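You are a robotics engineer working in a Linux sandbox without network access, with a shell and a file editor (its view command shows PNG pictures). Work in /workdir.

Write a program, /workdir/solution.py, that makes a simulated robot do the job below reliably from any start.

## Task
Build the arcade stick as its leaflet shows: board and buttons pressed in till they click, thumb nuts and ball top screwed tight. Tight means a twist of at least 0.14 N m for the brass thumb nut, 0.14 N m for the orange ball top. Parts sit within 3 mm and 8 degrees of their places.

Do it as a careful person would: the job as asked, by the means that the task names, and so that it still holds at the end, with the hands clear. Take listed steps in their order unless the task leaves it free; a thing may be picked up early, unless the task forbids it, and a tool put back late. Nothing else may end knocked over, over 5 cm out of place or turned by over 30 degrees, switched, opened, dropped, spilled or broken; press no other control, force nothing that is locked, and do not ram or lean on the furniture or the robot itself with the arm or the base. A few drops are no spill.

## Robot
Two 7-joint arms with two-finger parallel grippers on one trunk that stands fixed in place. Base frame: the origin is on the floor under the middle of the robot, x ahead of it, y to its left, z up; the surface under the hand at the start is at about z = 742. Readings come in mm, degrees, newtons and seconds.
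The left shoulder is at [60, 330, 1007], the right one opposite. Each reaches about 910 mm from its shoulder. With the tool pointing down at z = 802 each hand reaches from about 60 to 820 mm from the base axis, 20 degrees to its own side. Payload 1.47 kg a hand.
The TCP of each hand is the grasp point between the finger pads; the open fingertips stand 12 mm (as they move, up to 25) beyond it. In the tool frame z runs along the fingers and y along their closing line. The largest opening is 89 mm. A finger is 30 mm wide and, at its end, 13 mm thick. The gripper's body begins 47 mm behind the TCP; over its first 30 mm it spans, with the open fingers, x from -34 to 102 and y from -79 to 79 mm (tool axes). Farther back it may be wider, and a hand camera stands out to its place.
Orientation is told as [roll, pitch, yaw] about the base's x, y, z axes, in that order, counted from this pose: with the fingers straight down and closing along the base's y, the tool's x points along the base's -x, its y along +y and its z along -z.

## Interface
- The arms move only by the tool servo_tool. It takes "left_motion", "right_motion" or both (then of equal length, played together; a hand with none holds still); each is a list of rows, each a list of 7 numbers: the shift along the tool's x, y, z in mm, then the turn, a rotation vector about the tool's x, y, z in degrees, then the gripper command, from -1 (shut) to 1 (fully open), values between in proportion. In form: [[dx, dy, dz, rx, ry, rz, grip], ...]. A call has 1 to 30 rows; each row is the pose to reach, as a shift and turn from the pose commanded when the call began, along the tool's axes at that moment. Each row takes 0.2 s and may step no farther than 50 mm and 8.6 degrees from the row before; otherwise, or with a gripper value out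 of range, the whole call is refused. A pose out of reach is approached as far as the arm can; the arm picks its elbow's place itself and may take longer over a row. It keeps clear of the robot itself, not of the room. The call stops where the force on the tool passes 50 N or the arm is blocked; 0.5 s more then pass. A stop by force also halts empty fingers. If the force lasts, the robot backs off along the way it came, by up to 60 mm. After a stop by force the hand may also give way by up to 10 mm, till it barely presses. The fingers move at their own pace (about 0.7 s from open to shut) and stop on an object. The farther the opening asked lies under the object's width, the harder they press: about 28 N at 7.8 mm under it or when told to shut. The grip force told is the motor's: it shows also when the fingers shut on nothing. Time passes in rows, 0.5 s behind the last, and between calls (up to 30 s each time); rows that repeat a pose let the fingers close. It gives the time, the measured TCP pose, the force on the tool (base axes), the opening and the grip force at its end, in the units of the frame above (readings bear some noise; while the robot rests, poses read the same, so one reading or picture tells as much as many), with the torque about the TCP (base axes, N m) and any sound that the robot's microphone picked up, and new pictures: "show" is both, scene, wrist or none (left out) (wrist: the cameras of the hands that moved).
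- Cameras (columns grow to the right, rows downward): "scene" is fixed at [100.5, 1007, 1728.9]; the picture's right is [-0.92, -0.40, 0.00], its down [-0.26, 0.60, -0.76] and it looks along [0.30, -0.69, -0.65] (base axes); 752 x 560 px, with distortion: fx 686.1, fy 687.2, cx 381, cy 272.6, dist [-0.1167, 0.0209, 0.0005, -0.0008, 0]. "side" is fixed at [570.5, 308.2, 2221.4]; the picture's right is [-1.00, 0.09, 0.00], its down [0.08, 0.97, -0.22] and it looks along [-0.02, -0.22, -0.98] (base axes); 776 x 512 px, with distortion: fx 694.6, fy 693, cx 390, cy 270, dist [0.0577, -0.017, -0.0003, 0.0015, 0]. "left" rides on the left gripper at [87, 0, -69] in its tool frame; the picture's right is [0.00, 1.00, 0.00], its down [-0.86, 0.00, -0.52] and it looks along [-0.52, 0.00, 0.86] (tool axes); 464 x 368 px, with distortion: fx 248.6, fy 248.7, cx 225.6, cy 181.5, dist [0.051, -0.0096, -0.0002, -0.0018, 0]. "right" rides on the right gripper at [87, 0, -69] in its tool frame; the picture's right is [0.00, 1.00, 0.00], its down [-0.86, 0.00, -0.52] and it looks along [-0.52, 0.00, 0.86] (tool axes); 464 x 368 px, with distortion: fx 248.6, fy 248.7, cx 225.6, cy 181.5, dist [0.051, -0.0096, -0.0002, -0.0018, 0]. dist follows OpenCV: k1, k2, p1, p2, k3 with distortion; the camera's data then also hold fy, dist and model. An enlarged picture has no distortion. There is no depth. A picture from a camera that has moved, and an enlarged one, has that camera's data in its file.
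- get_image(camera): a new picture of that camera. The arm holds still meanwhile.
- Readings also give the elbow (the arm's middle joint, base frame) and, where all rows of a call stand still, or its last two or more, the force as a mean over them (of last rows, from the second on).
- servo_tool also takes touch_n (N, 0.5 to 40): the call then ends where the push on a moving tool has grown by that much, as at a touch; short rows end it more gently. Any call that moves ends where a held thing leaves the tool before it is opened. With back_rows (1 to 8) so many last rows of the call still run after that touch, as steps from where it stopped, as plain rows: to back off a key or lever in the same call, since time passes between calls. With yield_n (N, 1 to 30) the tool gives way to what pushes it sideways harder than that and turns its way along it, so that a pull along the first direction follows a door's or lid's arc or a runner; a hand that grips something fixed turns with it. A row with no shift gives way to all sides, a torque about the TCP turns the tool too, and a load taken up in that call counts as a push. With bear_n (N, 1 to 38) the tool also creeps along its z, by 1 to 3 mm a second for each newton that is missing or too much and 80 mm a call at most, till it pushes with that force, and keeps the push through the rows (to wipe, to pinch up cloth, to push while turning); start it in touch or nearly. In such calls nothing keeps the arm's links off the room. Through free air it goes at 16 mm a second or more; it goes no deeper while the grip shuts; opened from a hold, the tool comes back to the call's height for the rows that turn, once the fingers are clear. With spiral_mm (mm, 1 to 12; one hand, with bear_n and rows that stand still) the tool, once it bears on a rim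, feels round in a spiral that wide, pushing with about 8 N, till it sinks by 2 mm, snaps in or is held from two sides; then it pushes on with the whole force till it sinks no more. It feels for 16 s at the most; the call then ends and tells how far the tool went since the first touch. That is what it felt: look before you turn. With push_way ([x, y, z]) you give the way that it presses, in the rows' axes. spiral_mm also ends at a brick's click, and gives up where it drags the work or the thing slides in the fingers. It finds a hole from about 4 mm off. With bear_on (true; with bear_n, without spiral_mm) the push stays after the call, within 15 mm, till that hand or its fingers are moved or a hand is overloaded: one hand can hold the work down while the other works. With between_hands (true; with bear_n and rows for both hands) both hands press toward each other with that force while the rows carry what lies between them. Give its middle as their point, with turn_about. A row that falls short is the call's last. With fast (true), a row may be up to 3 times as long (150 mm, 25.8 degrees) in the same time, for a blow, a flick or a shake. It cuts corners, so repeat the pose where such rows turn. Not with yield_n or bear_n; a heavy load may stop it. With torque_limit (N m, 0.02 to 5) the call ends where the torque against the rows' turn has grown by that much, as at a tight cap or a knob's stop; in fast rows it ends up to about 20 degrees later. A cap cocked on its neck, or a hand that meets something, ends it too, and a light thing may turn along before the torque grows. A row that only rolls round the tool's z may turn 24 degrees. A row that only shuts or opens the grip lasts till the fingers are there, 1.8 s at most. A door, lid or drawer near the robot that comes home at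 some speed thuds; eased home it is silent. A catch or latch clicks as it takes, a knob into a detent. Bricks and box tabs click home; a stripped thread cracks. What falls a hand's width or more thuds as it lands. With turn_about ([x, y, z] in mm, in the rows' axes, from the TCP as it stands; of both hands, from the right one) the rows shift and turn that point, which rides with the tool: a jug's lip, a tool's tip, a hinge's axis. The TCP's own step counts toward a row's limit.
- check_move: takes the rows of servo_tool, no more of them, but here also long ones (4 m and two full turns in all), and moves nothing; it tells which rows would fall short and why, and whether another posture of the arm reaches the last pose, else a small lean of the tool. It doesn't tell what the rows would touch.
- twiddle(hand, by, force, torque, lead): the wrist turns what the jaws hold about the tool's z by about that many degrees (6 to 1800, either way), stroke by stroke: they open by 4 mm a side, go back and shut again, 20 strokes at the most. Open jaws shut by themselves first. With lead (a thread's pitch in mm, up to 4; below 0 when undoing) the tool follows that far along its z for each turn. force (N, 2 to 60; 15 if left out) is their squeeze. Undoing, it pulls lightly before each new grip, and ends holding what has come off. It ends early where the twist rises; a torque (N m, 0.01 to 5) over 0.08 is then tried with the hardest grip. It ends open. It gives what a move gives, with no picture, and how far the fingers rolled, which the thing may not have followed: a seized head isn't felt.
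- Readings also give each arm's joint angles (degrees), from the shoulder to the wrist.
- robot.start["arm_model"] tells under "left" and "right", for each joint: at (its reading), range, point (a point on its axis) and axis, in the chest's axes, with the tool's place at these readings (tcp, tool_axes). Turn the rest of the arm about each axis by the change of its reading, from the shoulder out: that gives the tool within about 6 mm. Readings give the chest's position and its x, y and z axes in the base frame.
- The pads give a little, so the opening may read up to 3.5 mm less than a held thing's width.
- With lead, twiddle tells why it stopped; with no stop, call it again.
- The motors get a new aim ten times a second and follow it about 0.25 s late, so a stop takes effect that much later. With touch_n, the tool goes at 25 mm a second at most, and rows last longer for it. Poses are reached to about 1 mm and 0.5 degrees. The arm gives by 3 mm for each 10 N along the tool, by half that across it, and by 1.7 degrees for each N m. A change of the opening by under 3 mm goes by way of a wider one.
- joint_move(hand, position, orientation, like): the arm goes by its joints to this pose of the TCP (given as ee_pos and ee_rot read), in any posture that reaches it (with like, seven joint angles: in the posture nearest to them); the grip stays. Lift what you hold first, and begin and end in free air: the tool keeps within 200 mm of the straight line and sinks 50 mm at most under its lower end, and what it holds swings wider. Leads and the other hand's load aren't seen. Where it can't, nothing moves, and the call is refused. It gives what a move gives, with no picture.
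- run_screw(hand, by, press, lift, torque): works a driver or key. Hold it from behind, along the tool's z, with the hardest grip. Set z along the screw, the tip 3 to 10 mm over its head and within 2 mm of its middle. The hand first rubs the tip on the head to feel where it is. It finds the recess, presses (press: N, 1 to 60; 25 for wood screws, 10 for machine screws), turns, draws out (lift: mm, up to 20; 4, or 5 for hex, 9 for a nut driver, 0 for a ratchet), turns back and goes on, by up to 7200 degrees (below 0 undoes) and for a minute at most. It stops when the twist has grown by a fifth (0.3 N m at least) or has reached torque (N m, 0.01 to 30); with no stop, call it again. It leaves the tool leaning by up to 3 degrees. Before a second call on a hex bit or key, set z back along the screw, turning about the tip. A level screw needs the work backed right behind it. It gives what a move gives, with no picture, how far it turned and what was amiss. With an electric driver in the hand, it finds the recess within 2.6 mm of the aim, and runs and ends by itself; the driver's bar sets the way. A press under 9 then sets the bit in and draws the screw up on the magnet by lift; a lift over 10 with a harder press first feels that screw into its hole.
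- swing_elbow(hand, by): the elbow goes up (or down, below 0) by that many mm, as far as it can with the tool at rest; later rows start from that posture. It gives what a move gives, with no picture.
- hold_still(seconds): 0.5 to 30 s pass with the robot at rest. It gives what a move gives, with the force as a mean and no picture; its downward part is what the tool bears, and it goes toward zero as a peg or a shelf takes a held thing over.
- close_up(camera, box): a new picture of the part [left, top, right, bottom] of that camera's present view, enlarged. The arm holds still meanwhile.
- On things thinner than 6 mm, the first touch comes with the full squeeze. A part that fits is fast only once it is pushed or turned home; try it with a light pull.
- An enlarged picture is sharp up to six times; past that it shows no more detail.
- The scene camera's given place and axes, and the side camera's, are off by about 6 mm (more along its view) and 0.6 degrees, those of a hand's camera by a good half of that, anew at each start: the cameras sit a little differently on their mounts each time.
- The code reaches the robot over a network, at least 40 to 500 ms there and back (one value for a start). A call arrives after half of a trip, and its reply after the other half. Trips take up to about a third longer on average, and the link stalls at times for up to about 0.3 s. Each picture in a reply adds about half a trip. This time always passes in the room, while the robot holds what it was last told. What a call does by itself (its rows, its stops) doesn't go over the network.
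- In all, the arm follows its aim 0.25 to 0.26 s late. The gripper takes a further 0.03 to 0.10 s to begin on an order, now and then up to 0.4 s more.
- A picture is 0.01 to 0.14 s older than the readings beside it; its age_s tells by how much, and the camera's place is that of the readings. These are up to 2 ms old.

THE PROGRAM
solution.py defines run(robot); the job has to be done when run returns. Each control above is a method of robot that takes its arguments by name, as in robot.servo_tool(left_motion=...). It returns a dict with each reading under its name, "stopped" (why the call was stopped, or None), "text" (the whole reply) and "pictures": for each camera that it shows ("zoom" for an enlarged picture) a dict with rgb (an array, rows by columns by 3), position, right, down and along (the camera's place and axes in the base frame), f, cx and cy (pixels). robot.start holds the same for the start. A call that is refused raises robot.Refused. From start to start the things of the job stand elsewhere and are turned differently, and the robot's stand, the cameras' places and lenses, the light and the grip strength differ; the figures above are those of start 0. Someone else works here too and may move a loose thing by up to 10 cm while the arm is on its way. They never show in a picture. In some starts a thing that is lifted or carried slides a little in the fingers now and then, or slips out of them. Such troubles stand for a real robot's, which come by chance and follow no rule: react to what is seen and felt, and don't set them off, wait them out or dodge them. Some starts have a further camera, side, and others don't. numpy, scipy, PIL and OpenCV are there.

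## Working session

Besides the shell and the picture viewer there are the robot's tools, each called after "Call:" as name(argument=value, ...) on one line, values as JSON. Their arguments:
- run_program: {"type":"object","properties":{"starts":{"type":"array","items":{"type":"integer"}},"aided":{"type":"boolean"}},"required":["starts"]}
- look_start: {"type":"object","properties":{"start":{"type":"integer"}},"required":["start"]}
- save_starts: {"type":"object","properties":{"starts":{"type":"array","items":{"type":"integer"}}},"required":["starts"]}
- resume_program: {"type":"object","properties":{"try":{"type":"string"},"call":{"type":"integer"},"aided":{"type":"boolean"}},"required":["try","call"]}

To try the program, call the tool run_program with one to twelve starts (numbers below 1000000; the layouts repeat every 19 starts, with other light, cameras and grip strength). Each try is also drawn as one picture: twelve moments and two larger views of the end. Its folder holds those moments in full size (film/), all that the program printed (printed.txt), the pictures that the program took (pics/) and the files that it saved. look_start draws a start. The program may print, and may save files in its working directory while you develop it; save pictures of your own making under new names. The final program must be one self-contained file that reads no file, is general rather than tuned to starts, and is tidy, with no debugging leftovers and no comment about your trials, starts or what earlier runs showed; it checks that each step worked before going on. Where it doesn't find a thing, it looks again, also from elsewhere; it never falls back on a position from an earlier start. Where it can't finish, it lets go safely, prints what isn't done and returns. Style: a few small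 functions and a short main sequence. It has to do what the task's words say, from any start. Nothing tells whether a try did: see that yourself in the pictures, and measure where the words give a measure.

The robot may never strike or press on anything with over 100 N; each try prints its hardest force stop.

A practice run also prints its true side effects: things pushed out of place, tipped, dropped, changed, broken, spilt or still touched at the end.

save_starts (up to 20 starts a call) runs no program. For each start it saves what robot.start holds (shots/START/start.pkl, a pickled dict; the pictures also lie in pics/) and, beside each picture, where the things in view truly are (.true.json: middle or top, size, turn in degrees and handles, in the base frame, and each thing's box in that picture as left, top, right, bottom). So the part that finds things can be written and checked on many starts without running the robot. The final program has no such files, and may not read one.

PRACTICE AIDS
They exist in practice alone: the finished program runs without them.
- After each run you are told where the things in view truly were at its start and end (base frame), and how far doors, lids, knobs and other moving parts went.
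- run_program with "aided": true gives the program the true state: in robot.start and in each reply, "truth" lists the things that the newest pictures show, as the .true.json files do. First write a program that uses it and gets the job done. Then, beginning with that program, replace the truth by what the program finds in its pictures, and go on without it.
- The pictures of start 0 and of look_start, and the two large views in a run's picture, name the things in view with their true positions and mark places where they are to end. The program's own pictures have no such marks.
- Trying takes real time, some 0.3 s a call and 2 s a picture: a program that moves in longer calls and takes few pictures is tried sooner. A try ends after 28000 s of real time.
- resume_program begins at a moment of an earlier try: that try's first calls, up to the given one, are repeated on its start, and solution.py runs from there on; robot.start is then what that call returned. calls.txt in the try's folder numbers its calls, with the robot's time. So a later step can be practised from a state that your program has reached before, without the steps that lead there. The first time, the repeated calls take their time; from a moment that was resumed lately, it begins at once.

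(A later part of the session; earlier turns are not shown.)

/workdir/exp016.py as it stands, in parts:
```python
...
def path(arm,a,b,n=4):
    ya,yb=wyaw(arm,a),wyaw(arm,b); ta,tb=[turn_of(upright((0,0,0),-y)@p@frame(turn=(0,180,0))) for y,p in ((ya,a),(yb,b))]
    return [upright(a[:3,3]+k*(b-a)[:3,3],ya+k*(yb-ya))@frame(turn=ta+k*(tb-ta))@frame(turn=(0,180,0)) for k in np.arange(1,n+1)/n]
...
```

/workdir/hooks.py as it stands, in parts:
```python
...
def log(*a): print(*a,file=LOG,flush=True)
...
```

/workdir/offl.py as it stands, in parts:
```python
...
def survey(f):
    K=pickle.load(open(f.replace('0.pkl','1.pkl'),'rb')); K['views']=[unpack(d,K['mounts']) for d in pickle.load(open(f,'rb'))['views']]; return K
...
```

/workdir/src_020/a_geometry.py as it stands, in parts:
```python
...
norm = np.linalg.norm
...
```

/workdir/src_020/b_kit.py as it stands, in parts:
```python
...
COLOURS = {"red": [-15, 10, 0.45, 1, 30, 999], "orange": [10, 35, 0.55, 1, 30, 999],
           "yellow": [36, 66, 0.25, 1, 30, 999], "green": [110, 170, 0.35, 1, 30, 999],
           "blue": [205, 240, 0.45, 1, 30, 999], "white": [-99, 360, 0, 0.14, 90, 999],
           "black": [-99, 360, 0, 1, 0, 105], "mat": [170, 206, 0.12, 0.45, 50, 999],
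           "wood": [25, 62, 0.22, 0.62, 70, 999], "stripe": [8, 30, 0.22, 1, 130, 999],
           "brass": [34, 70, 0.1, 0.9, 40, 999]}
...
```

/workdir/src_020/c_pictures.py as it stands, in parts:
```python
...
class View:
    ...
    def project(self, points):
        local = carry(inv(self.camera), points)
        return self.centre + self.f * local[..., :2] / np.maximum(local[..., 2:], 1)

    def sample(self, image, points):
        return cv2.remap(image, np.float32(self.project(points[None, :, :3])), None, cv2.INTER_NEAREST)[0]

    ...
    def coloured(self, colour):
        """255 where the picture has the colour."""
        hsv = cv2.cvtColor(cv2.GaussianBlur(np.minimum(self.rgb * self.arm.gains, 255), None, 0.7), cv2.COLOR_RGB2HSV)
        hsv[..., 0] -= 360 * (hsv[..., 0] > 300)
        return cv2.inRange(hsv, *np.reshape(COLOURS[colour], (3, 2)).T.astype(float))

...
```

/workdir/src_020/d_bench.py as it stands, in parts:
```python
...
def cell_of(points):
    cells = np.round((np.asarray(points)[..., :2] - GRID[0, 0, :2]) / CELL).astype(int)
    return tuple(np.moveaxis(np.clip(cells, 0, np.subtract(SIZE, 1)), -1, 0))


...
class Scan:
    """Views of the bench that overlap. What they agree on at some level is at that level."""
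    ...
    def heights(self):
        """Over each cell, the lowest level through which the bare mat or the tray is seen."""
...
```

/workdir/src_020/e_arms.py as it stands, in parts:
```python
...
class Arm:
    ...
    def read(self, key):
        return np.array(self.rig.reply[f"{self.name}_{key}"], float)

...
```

```bash
cd /workdir && cat > ax.py <<'E'
import re,glob,sys,numpy as np
for f in sorted(glob.glob('runs/019_*/log.txt')+glob.glob('runs/021_*/log.txt')):
    T=open(f).read()
    if 'STEP 18' not in T: continue
    def sec(a,b): return T[T.index(f'STEP {a} '):T.index(f'STEP {b} ') if f'STEP {b} ' in T else None]
    lv=eval(re.findall(r'_id_lever.*in case (\[.*\])',sec(0,1))[-1]); sl=eval(re.findall(r'_id_sleeve.*in case (\[.*\])',sec(17,18))[-1])
    pn=eval(re.findall(r'_id_top.*in case (\[.*\])',sec(2,3))[-1])
    def st(s): return ''.join('S' if 'bear<feel' in l else 't' if 'stopped' in l else '.' for l in s.split('\n') if 'feel_in' in l)
    print(f.split('/')[1],'lever-panel',np.round(np.subtract(lv[:2],(-80,-4))-pn[:2],1),'sleeve',np.round(np.subtract(sl[:2],(-80,-4)),1),sl[2],'| sl',st(sec(17,18)),'| wa',st(sec(18,19)),'| ball',st(sec(19,20)) if 'STEP 19' in T else '')
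E
python3 ax.py; grep "found lever" runs/021_start50/log.txt | cut -c1-250; cat offl.py
python3 - <<'E'
import re,glob,numpy as np,collections
Q=collections.defaultdict(list)
for f in glob.glob('/workdir/runs/019_*/log.txt')+glob.glob('/workdir/runs/021_*/log.txt'):
    for m in re.finditer(r'k\d+_(id|take|check_grasp)_(\w+) q ([\d.]+)',open(f).read()): Q[m[1],{'red':'btn','yellow':'btn','green':'btn','blue':'btn'}.get(m[2],m[2])].append(float(m[3]))
for k in sorted(Q):
    q=np.sort(Q[k]); print(k,len(q),np.histogram(q,np.arange(0,1.01,0.1))[0])
E
```

```text
019_start20 lever-panel [-0.4 -0.6] sleeve [0.6 0.5] 49.0 | sl ttSttSttS | wa t. | ball t
019_start21 lever-panel [ 0.4 -0.6] sleeve [ 0.7 -0.3] 49.6 | sl . | wa . | ball t
019_start23 lever-panel [-0.8  0.4] sleeve [ 0.4 -0.1] 49.9 | sl . | wa . | ball t
019_start24 lever-panel [1.2 0.6] sleeve [0.5 0. ] 49.6 | sl . | wa . | ball t
019_start28 lever-panel [-0.2 -0.1] sleeve [-0.3 -0.4] 49.2 | sl ttS | wa ttS | ball t
019_start29 lever-panel [0.1 0.5] sleeve [-0.2 -0.1] 49.3 | sl . | wa . | ball .
019_start31 lever-panel [0.9 0.2] sleeve [1.  0.7] 49.9 | sl ttS | wa . | ball t.
019_start32 lever-panel [-0.6 -0.1] sleeve [-0.5  0.8] 49.7 | sl . | wa ttS | ball .
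019_start33 lever-panel [1.1 1.2] sleeve [1.6 0.8] 49.3 | sl ttS | wa ttS | ball .
019_start34 lever-panel [1.  0.9] sleeve [-0.5  0.5] 49.1 | sl .t. | wa t. | ball t
019_start36 lever-panel [-0.7 -0.3] sleeve [-0.4  0.5] 49.2 | sl ttS | wa ttS | ball t
021_start30 lever-panel [-0.5  0.3] sleeve [-0.6 -0.7] 49.3 | sl . | wa t. | ball .
021_start42 lever-panel [-1.2  0.2] sleeve [0.1 1.3] 49.1 | sl . | wa t. | ball .
021_start43 lever-panel [0.4 0.7] sleeve [ 0.5 -0.2] 49.9 | sl . | wa . | ball .
021_start46 lever-panel [ 0.3 -1. ] sleeve [ 1.2 -1.5] 49.9 | sl ttS | wa ttS | ball 
021_start47 lever-panel [0.6 0.6] sleeve [0.9 0.1] 49.1 | sl ttS | wa . | ball t
021_start48 lever-panel [-0.2  1.2] sleeve [0.  0.6] 49.4 | sl ttS | wa ttS | ball t
021_start49 lever-panel [0.1 0.4] sleeve [0.  0.3] 49.5 | sl t. | wa . | ball t
021_start51 lever-panel [-1.4  0.2] sleeve [-1.4  0.1] 49.2 | sl . | wa tt | ball 
021_start52 lever-panel [ 0.1 -0.1] sleeve [-0.6  0.6] 49.3 | sl . | wa . | ball t
021_start53 lever-panel [-1.3  1. ] sleeve [-0.4  1.5] 49.4 | sl ttS | wa  | ball 
 found lever unit [([474, 20, 742], 0, 0.71), ([512, -506, 750], 0, 0.6), ([506, -434, 750], 0, 0.65), ([676, -82, 742], 0, 0.42), ([348, 434, 742], 0, 0.56)]
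 found lever unit [([502, -506, 750], 0, 0.57), ([502, -430, 750], 0, 0.61), ([672, -84, 750], 0, 0.42), ([522, 124, 742], 0, 0.56), ([348, 432, 742], 0, 0.55)]
import os,glob,types,pickle,time,json,sys
for f in sorted(glob.glob('/workdir/src/*.py')): exec(compile(open(f).read(),f,'exec'))
np.set_printoptions(suppress=True,linewidth=180,precision=2)
PARTS={p.name:p for p,_ in STEPS}; PARTS['case']=CASE
def P(pose): return f'{pose[:3,3].round(1).tolist()} yaw {yaw_of(pose):.1f} tilt {tilt_of(pose):.1f}'
def unpack(d,mounts=None):
    v=View.__new__(View); v.rgb=cv2.imdecode(d['rgb'],1); v.f,v.centre,v.tool,v.opening=d['f'],d['centre'],d['tool'],d['opening']
    v.arm=types.SimpleNamespace(name=d['arm'],mount=mounts[d['arm']] if mounts else d['mount'],gains=np.float32(d["gains"]/min(d["gains"]))); return v
def load(f):
    K=pickle.load(open(f,'rb')); K['views']=[unpack(d) for d in K['views']]; K['part']=PARTS[K['part']]; return K
def survey(f):
    K=pickle.load(open(f.replace('0.pkl','1.pkl'),'rb')); K['views']=[unpack(d,K['mounts']) for d in pickle.load(open(f,'rb'))['views']]; return K
def draw(v,E=None):
    im=v.rgb.copy()
    if E is not None:
      for u,w in v.project(E[:,:3]):
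        if abs(u)<3000 and abs(w)<3000: cv2.circle(im,(int(u*16),int(w*16)),12,(255,0,255),-1,cv2.LINE_AA,4)
    return im[...,::-1]
def show(views,part,pose,floor=0): return np.hstack([draw(v,placed(pose,v.outline(part.shape,pose,floor))) for v in views])
def truth(start):
    seen={}
    for f in glob.glob(f'/workdir/shots/{start%19}/pics/*.true.json'):
        for t in json.load(open(f))['things']: seen[(t['name'],tuple(t['centre']))]=t
    out={}
    for k,t in sorted(seen.items()): out.setdefault(t['name'],[]).append(upright([*t['centre'][:2],t['foot_top_z'][0]],t['yaw']))
    return out
NAMES={'thumb nut':'brass thumb nut','red button':'red arcade button','yellow button':'yellow arcade button','green button':'green arcade button','sleeve':'orange shaft sleeve','dust washer':'black dust washer','board':'green encoder board','lever unit':'lever unit','top panel':'top panel','case':'arcade stick case'}
('check_grasp', 'ball') 36 [ 0  0  0  0  1  0  0  2  7 26]
('check_grasp', 'board') 46 [ 0  0  0  0  3 20  8 14  1  0]
('check_grasp', 'btn') 346 [  0   0   0   0   0  10  87 165  84   0]
('check_grasp', 'dust') 41 [ 0  0  0  0  2  2  6 12 17  2]
('check_grasp', 'lever') 51 [ 0  0  1  0  5 27 18  0  0  0]
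('check_grasp', 'sleeve') 48 [ 0  0  1  0  1  1  1  5 19 20]
('check_grasp', 'thumb') 213 [  0   0   0   0   0   0   2  16 115  80]
('check_grasp', 'top') 63 [ 0  0  2  0  2  1  1  5 40 12]
('check_grasp', 'white') 85 [ 0  0  0  0  0  3 19 36 27  0]
('id', 'ball') 54 [ 0  0  0  0  0  0  1  2 22 29]
('id', 'board') 46 [ 0  0  0  0  0  4 21 19  2  0]
('id', 'btn') 351 [  3   0   0   0   0   0  12  45 213  78]
('id', 'case') 70 [ 0  0  0  0  2 28 32  8  0  0]
('id', 'dust') 102 [ 7  4 24 20  7  0 13 13 13  1]
('id', 'lever') 57 [ 0  2  2  1  2 23 27  0  0  0]
('id', 'sleeve') 47 [ 0  0  0  0  0  0  1  1 17 28]
('id', 'thumb') 330 [  4   3   1   0   0   0   0  21 167 134]
('id', 'top') 62 [ 5  0  0  0  0  0  2 16 26 13]
('id', 'white') 87 [ 1  0  0  0  0  0  0  6 50 30]
('take', 'ball') 18 [ 0  0  0  0  0  0  1  0  5 12]
('take', 'board') 23 [ 0  0  0  0  0 12  8  3  0  0]
('take', 'btn') 180 [  1   0   0   0   0   0   2  24 107  46]
('take', 'dust') 29 [ 0  0  4  2  1  0  0  3 14  5]
('take', 'lever') 29 [ 1  0  0  1  1  9 15  2  0  0]
('take', 'sleeve') 24 [ 0  0  0  0  0  0  1  0  1 22]
('take', 'thumb') 136 [ 2  0  0  0  0  1  1 10 62 60]
('take', 'top') 34 [ 0  0  0  1  1  0  1  5 15 11]
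('take', 'white') 44 [ 0  0  0  0  0  0  0  6 34  4]
```

```bash
cd /workdir && cat > t12.py <<'E'
exec(open('offl.py').read())
out=[]
for st,k,pt in [(38,2,(516,386,750)),(50,1,(526,57,770)),(53,2,(392,-414,761))]:
    f=sorted(glob.glob(f'runs/021_start{st}/k*_survey0.pkl'))[k]; K=survey(f); V=K['views']; pt=np.array(pt,float)
    H=Scan(V).heights(); r,c=cell_of(pt); h=H[r-40:r+40,c-40:c+40]
    hm=cv2.resize(cv2.applyColorMap(np.uint8(np.sqrt(h.clip(0,100)/100)*255),cv2.COLORMAP_TURBO)[::-1,::-1],(300,300),interpolation=cv2.INTER_NEAREST)
    row=[hm]
    for v in sorted([v for v in V if v.sample(v.clear,pt[None])[0]],key=lambda v:norm(v.eye-pt))[:5]:
        u=v.project(pt); im=cv2.getRectSubPix(v.rgb,(150,150),tuple(map(float,u))); row.append(cv2.resize(im[...,::-1],(300,300),interpolation=cv2.INTER_CUBIC))
    out.append(np.pad(np.hstack(row),((0,0),(0,1800-300*len(row)),(0,0))))
    if st==38: print(np.int32(H[r-12:r+14:2,c-12:c+26:2]))
cv2.imwrite('v/a.png',np.vstack(out))
E
python3 t12.py; grep "options take" runs/021_start38/log.txt | tail -8 | cut -c1-200; grep "lower<close" runs/021_start38/log.txt | tail -8 | cut -c1-100
```

```text
[[ 0  0  0  0  0  0  0  0  0 42 32 24 24 16  8  8  0  0  0]
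 [ 0  0  0  0  0  0  0  0  0 42 32 32 24 42 16  8 32 24 24]
 [ 0  0  0  0  0  0  0  0  0  0 42 55 24 42 24  8 16  0 24]
 [ 0  0  0  0  0  0  0  0  0 55 42 55 24 32 16  8  8  0 24]
 [ 0  0  0  0  0  8  8  8  8 42 55 32 55 24 16  8  8  0 24]
 [ 0  0  0  0  8  8  8  8  8  8 55 55 55 55 16 42  0  0  0]
 [ 0  0  0  0  8  8  8  8  8 24 42 55 42 42 42 42 42  0 32]
 [ 0  0  0  0  8  8  8  8  8 16 42 42 42 42 42 32 32 32 32]
 [ 0  0  0  0 16  8  8  8  8  8 32 32 32 32 32 32 32 24 24]
 [ 0  0  0  0  0  0 16  8  0  0  0 32 32 24 24 24  0  0  0]
 [ 0  0  0  0  0  0  0  0  0  0  0  0  0  0  0  0  0  0  0]
 [ 0  0  0  0  0  0  0  0  0  0  0  0  0  0  0  0  0  0  0]
 [ 0  0  0  0  0  0  0  0  0  0  0  0  0  0  0  0  0  0  0]]
   options take [(144, 'l', 105, 0, True), (144, 'l', 105, 0, True), (144, 'r', 105, 0, True), (144, 'r', 105, 0, True)]
   options take [(148, 'l', 120, 0, True), (148, 'l', 120, 0, True), (148, 'r', 120, 0, True), (148, 'r', 120, 0, True)]
   options take [(148, 'l', 120, 0, True), (148, 'l', 120, 0, True), (148, 'r', 120, 0, True), (148, 'r', 120, 0, True)]
   options take [(346, 'l', 105, 20, False), (346, 'r', 105, 20, False), (346, 'l', 105, 30, False), (346, 'r', 105, 30, False)]
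   options take [(355, 'l', -75, 20, False), (355, 'r', -75, 20, False), (368, 'l', 120, 20, False), (368, 'r', 120, 20, False)]
   options take [(147, 'l', 105, 0, True), (147, 'l', 105, 0, True), (147, 'r', 105, 0, True), (147, 'r', 105, 0, True)]
   options take [(137, 'l', 105, 0, True), (137, 'l', 105, 0, True), (137, 'r', 105, 0, True), (137, 'r', 105, 0, True)]
   options take [(62, 'l', 105, 0, True), (62, 'l', 105, 0, True), (62, 'r', 105, 0, True), (62, 'r', 105, 0, True)]
    t1322 [2256] l lower<close_on<take [516.3, 386.2, 782.7] [-0.1, -0.1, 105.1] F[-0.3, -0.2, 0.9] 
    t1468 [2511] l lower<close_on<take [513.7, 396.2, 782.8] [0.2, 29.8, 104.9] F[0.5, 0.8, -0.1] o3
    t1619 [2768] l lower<close_on<take [515.5, 387.2, 782.4] [0.0, 0.0, 119.8] F[-2.0, 0.2, 2.6] o35
    t1779 [3027] l lower<close_on<take [514.5, 393.6, 785.6] [-0.1, -20.0, -75.3] F[-0.2, -0.2, -0.2
    t1934 [3319] l lower<close_on<take [519.6, 379.5, 778.3] [-0.1, -20.1, 119.8] F[0.4, -0.6, 0.2] 
    t2084 [3593] l lower<close_on<take [515.5, 386.3, 782.4] [0.1, 0.2, -60.4] F[-0.5, 0.1, 1.4] o35
    t2237 [3859] l lower<close_on<take [515.7, 395.9, 778.5] [0.1, 29.9, 105.0] F[-0.4, -0.2, 0.7] o
    t2379 [4087] l lower<close_on<take [517.1, 387.0, 782.5] [0.1, 0.0, 104.7] F[0.0, -0.3, 0.4] o35
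```

View /workdir/v/a.png

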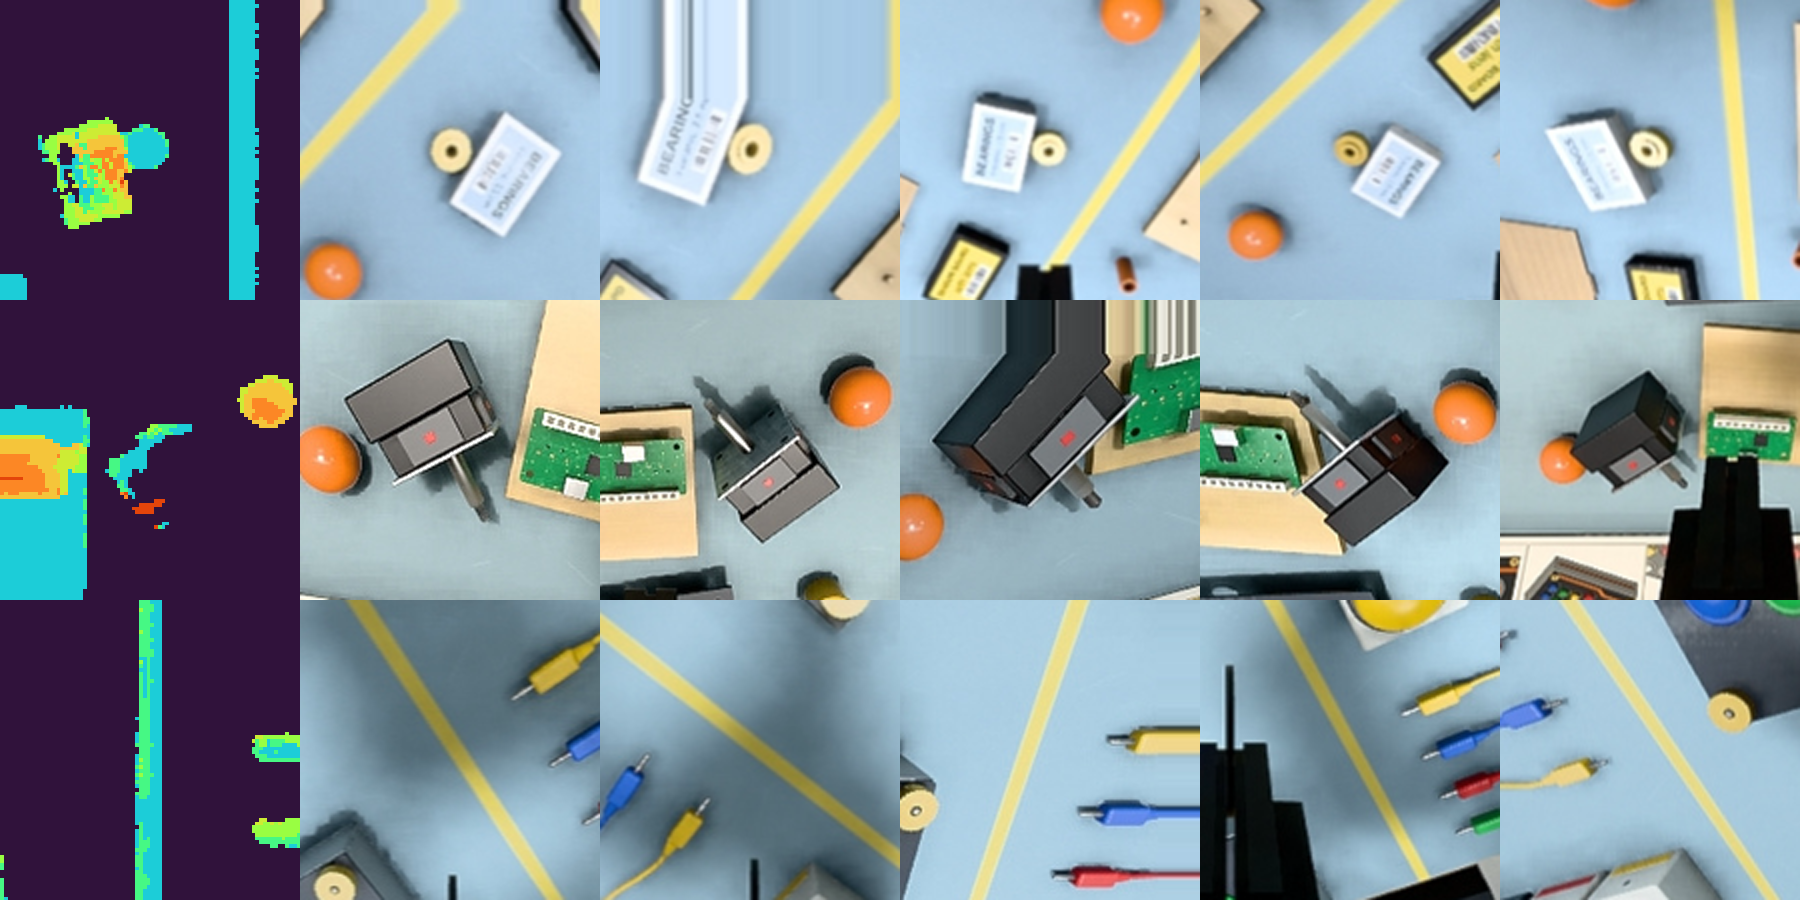

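```bash
cd /workdir && nproc && cat > t13.py <<'E'
exec(open('offl.py').read())
f=sorted(glob.glob(f'runs/021_start50/k*_survey0.pkl'))[1]; K=survey(f); V=K['views']; pt=np.array((526,50,797.))
for v in V:
    if v.sample(v.clear,pt[None])[0]:
        hsv=cv2.cvtColor(np.minimum(v.rgb*v.arm.gains,255),cv2.COLOR_RGB2HSV); m=v.coloured('mat')>0
        print(v.arm.name[0],v.sample(hsv,pt[None])[0],np.percentile(hsv[m][:,2],[2,10,50]),end=' | ')
rows=[]
for st,k in [(50,1),(38,2),(46,0),(51,0)]:
    V=survey(sorted(glob.glob(f'runs/021_start{st}/k*_survey0.pkl'))[k])['views']; row=[]
    for lo in (50,80,105):
        COLOURS['mat'][4]=lo; h=Scan(V).heights()
        row.append(cv2.applyColorMap(np.uint8(np.sqrt(h.clip(0,300)/300)*255),cv2.COLORMAP_TURBO)[::-1,::-1][40:])
    rows.append(np.hstack(row))
cv2.imwrite('v/a.png',np.vstack(rows))
E
python3 t13.py
```

```text
2
l [198.47   0.04 132.53] [ 60.83 101.03 198.79] | l [202.4    0.05 157.51] [ 99.94 144.48 202.05] | l [198.28   0.11 112.98] [ 74.95 151.   183.58] | l [203.68   0.03 158.6 ] [ 71.7  139.05 199.88] | l [211.6    0.04 199.88] [ 63.01 119.49 202.05] | r [194.82   0.07 134.  ] [ 67.29 121.   201.  ] | r [198.79   0.06 128.  ] [ 58.25  88.   164.  ] | r [209.99   0.05 139.  ] [ 65. 101. 192.] | 
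```

View /workdir/v/a.png

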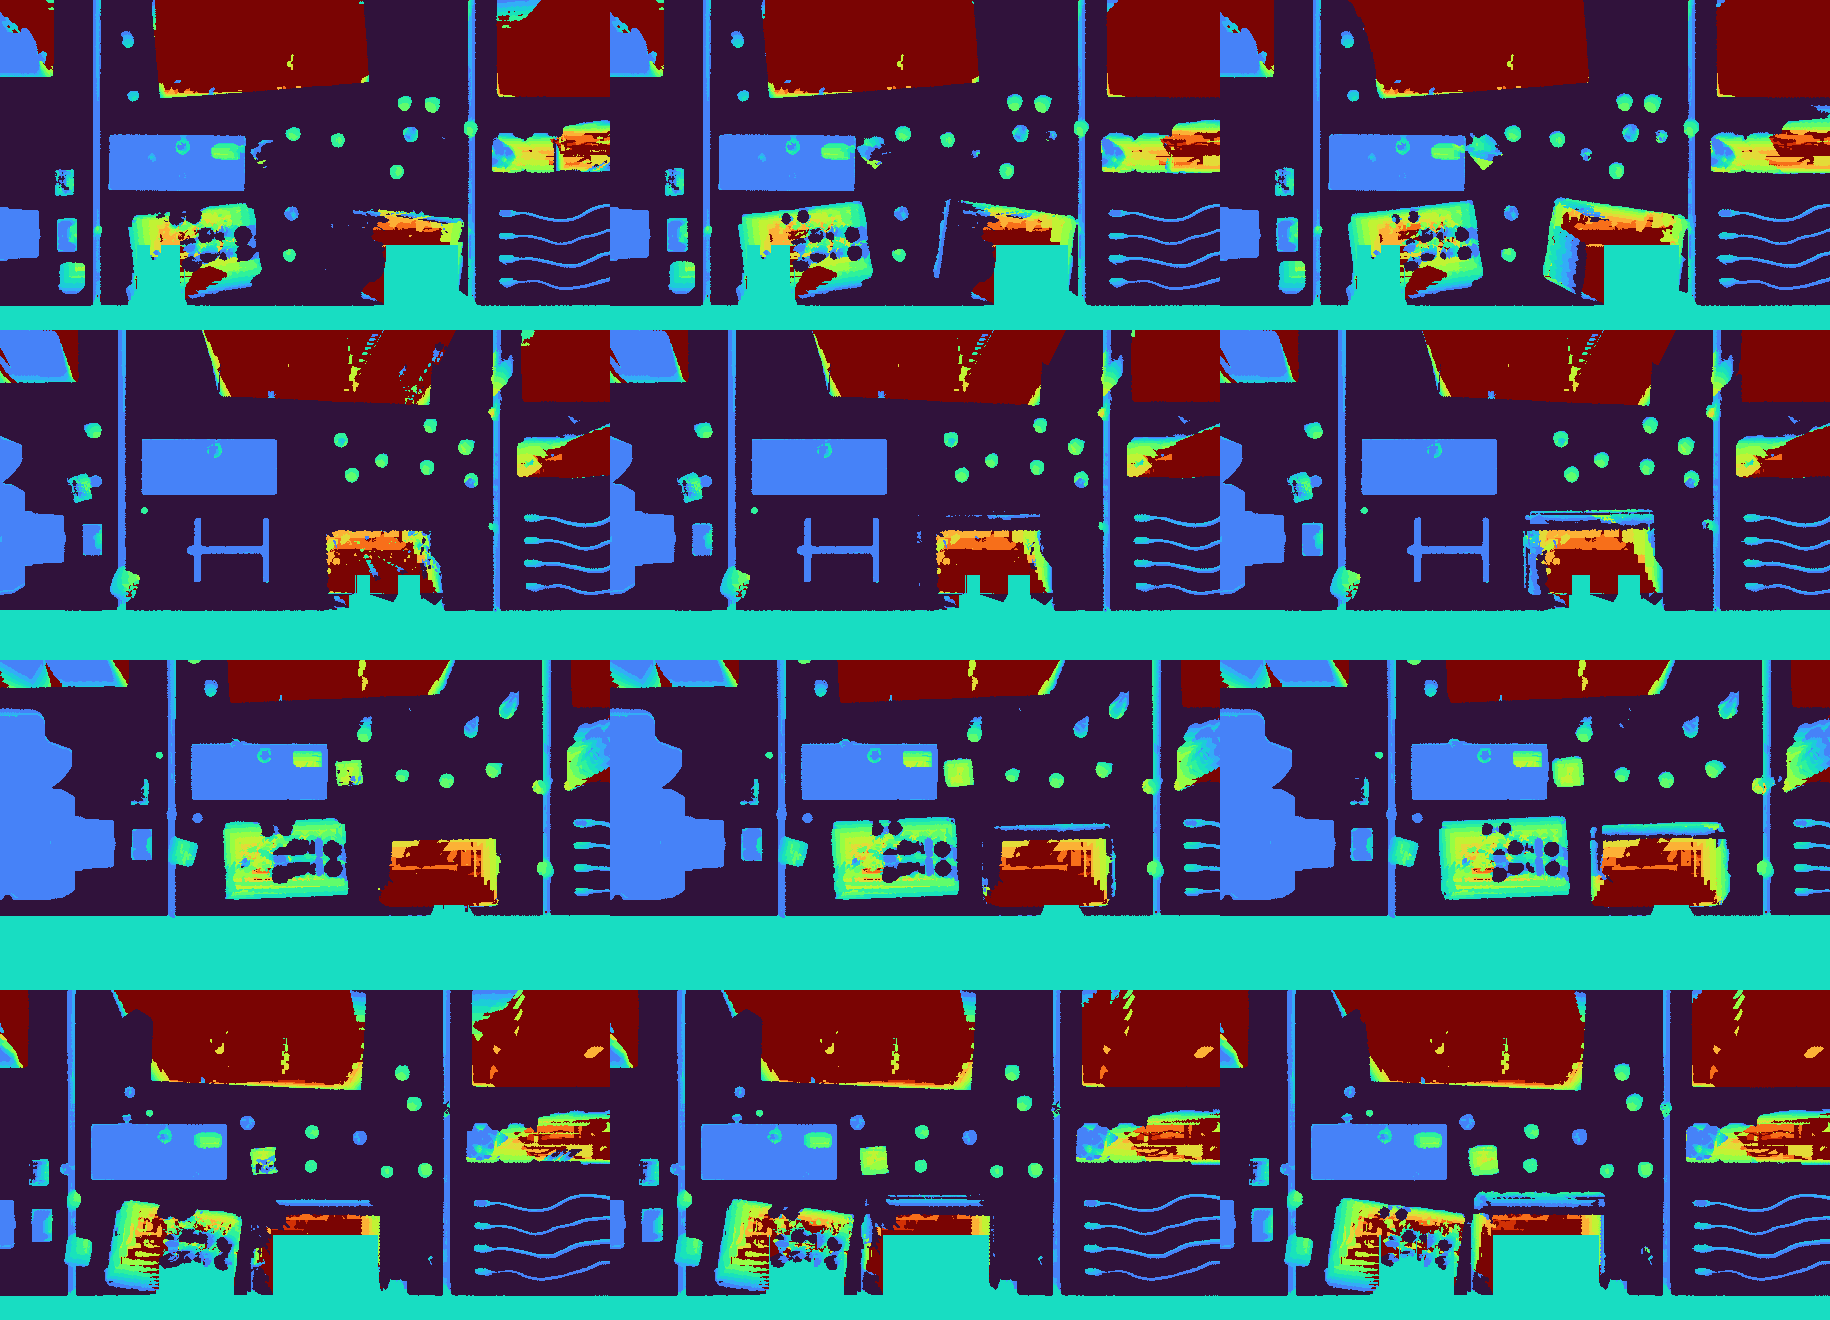

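```bash
cd /workdir && cat > t14.py <<'E'
exec(open('offl.py').read())
R=[]
for d in sorted(glob.glob('runs/01[789]_start*')+glob.glob('runs/021_start*')):
    fs=sorted(glob.glob(d+'/k*_survey0.pkl'))
    if not fs or not os.path.exists(fs[0].replace('0.pkl','1.pkl')): continue
    V=survey(fs[0])['views']
    for a in ('left','right'):
        m=[np.median(np.minimum(v.rgb*v.arm.gains,255).max(2)[v.coloured('mat')>0]) for v in V if v.arm.name==a]
        R.append((np.median(m),min(m)))
R=np.array(R); print(len(R),np.percentile(R,[0,10,50,100],axis=0).T)
E
python3 t14.py; cat sub.py
```

```text
68 [[165.77 183.35 200.75 249.17]
 [128.7  147.1  177.12 213.14]]
def sub(p,a,b,n=1):
    s=open(p).read(); assert s.count(a)==n,(p,a,s.count(a)); open(p,'w').write(s.replace(a,b))
A,B,C,D,E_,F='src/a_geometry.py','src/b_kit.py','src/c_pictures.py','src/d_bench.py','src/e_arms.py','src/f_job.py'
```

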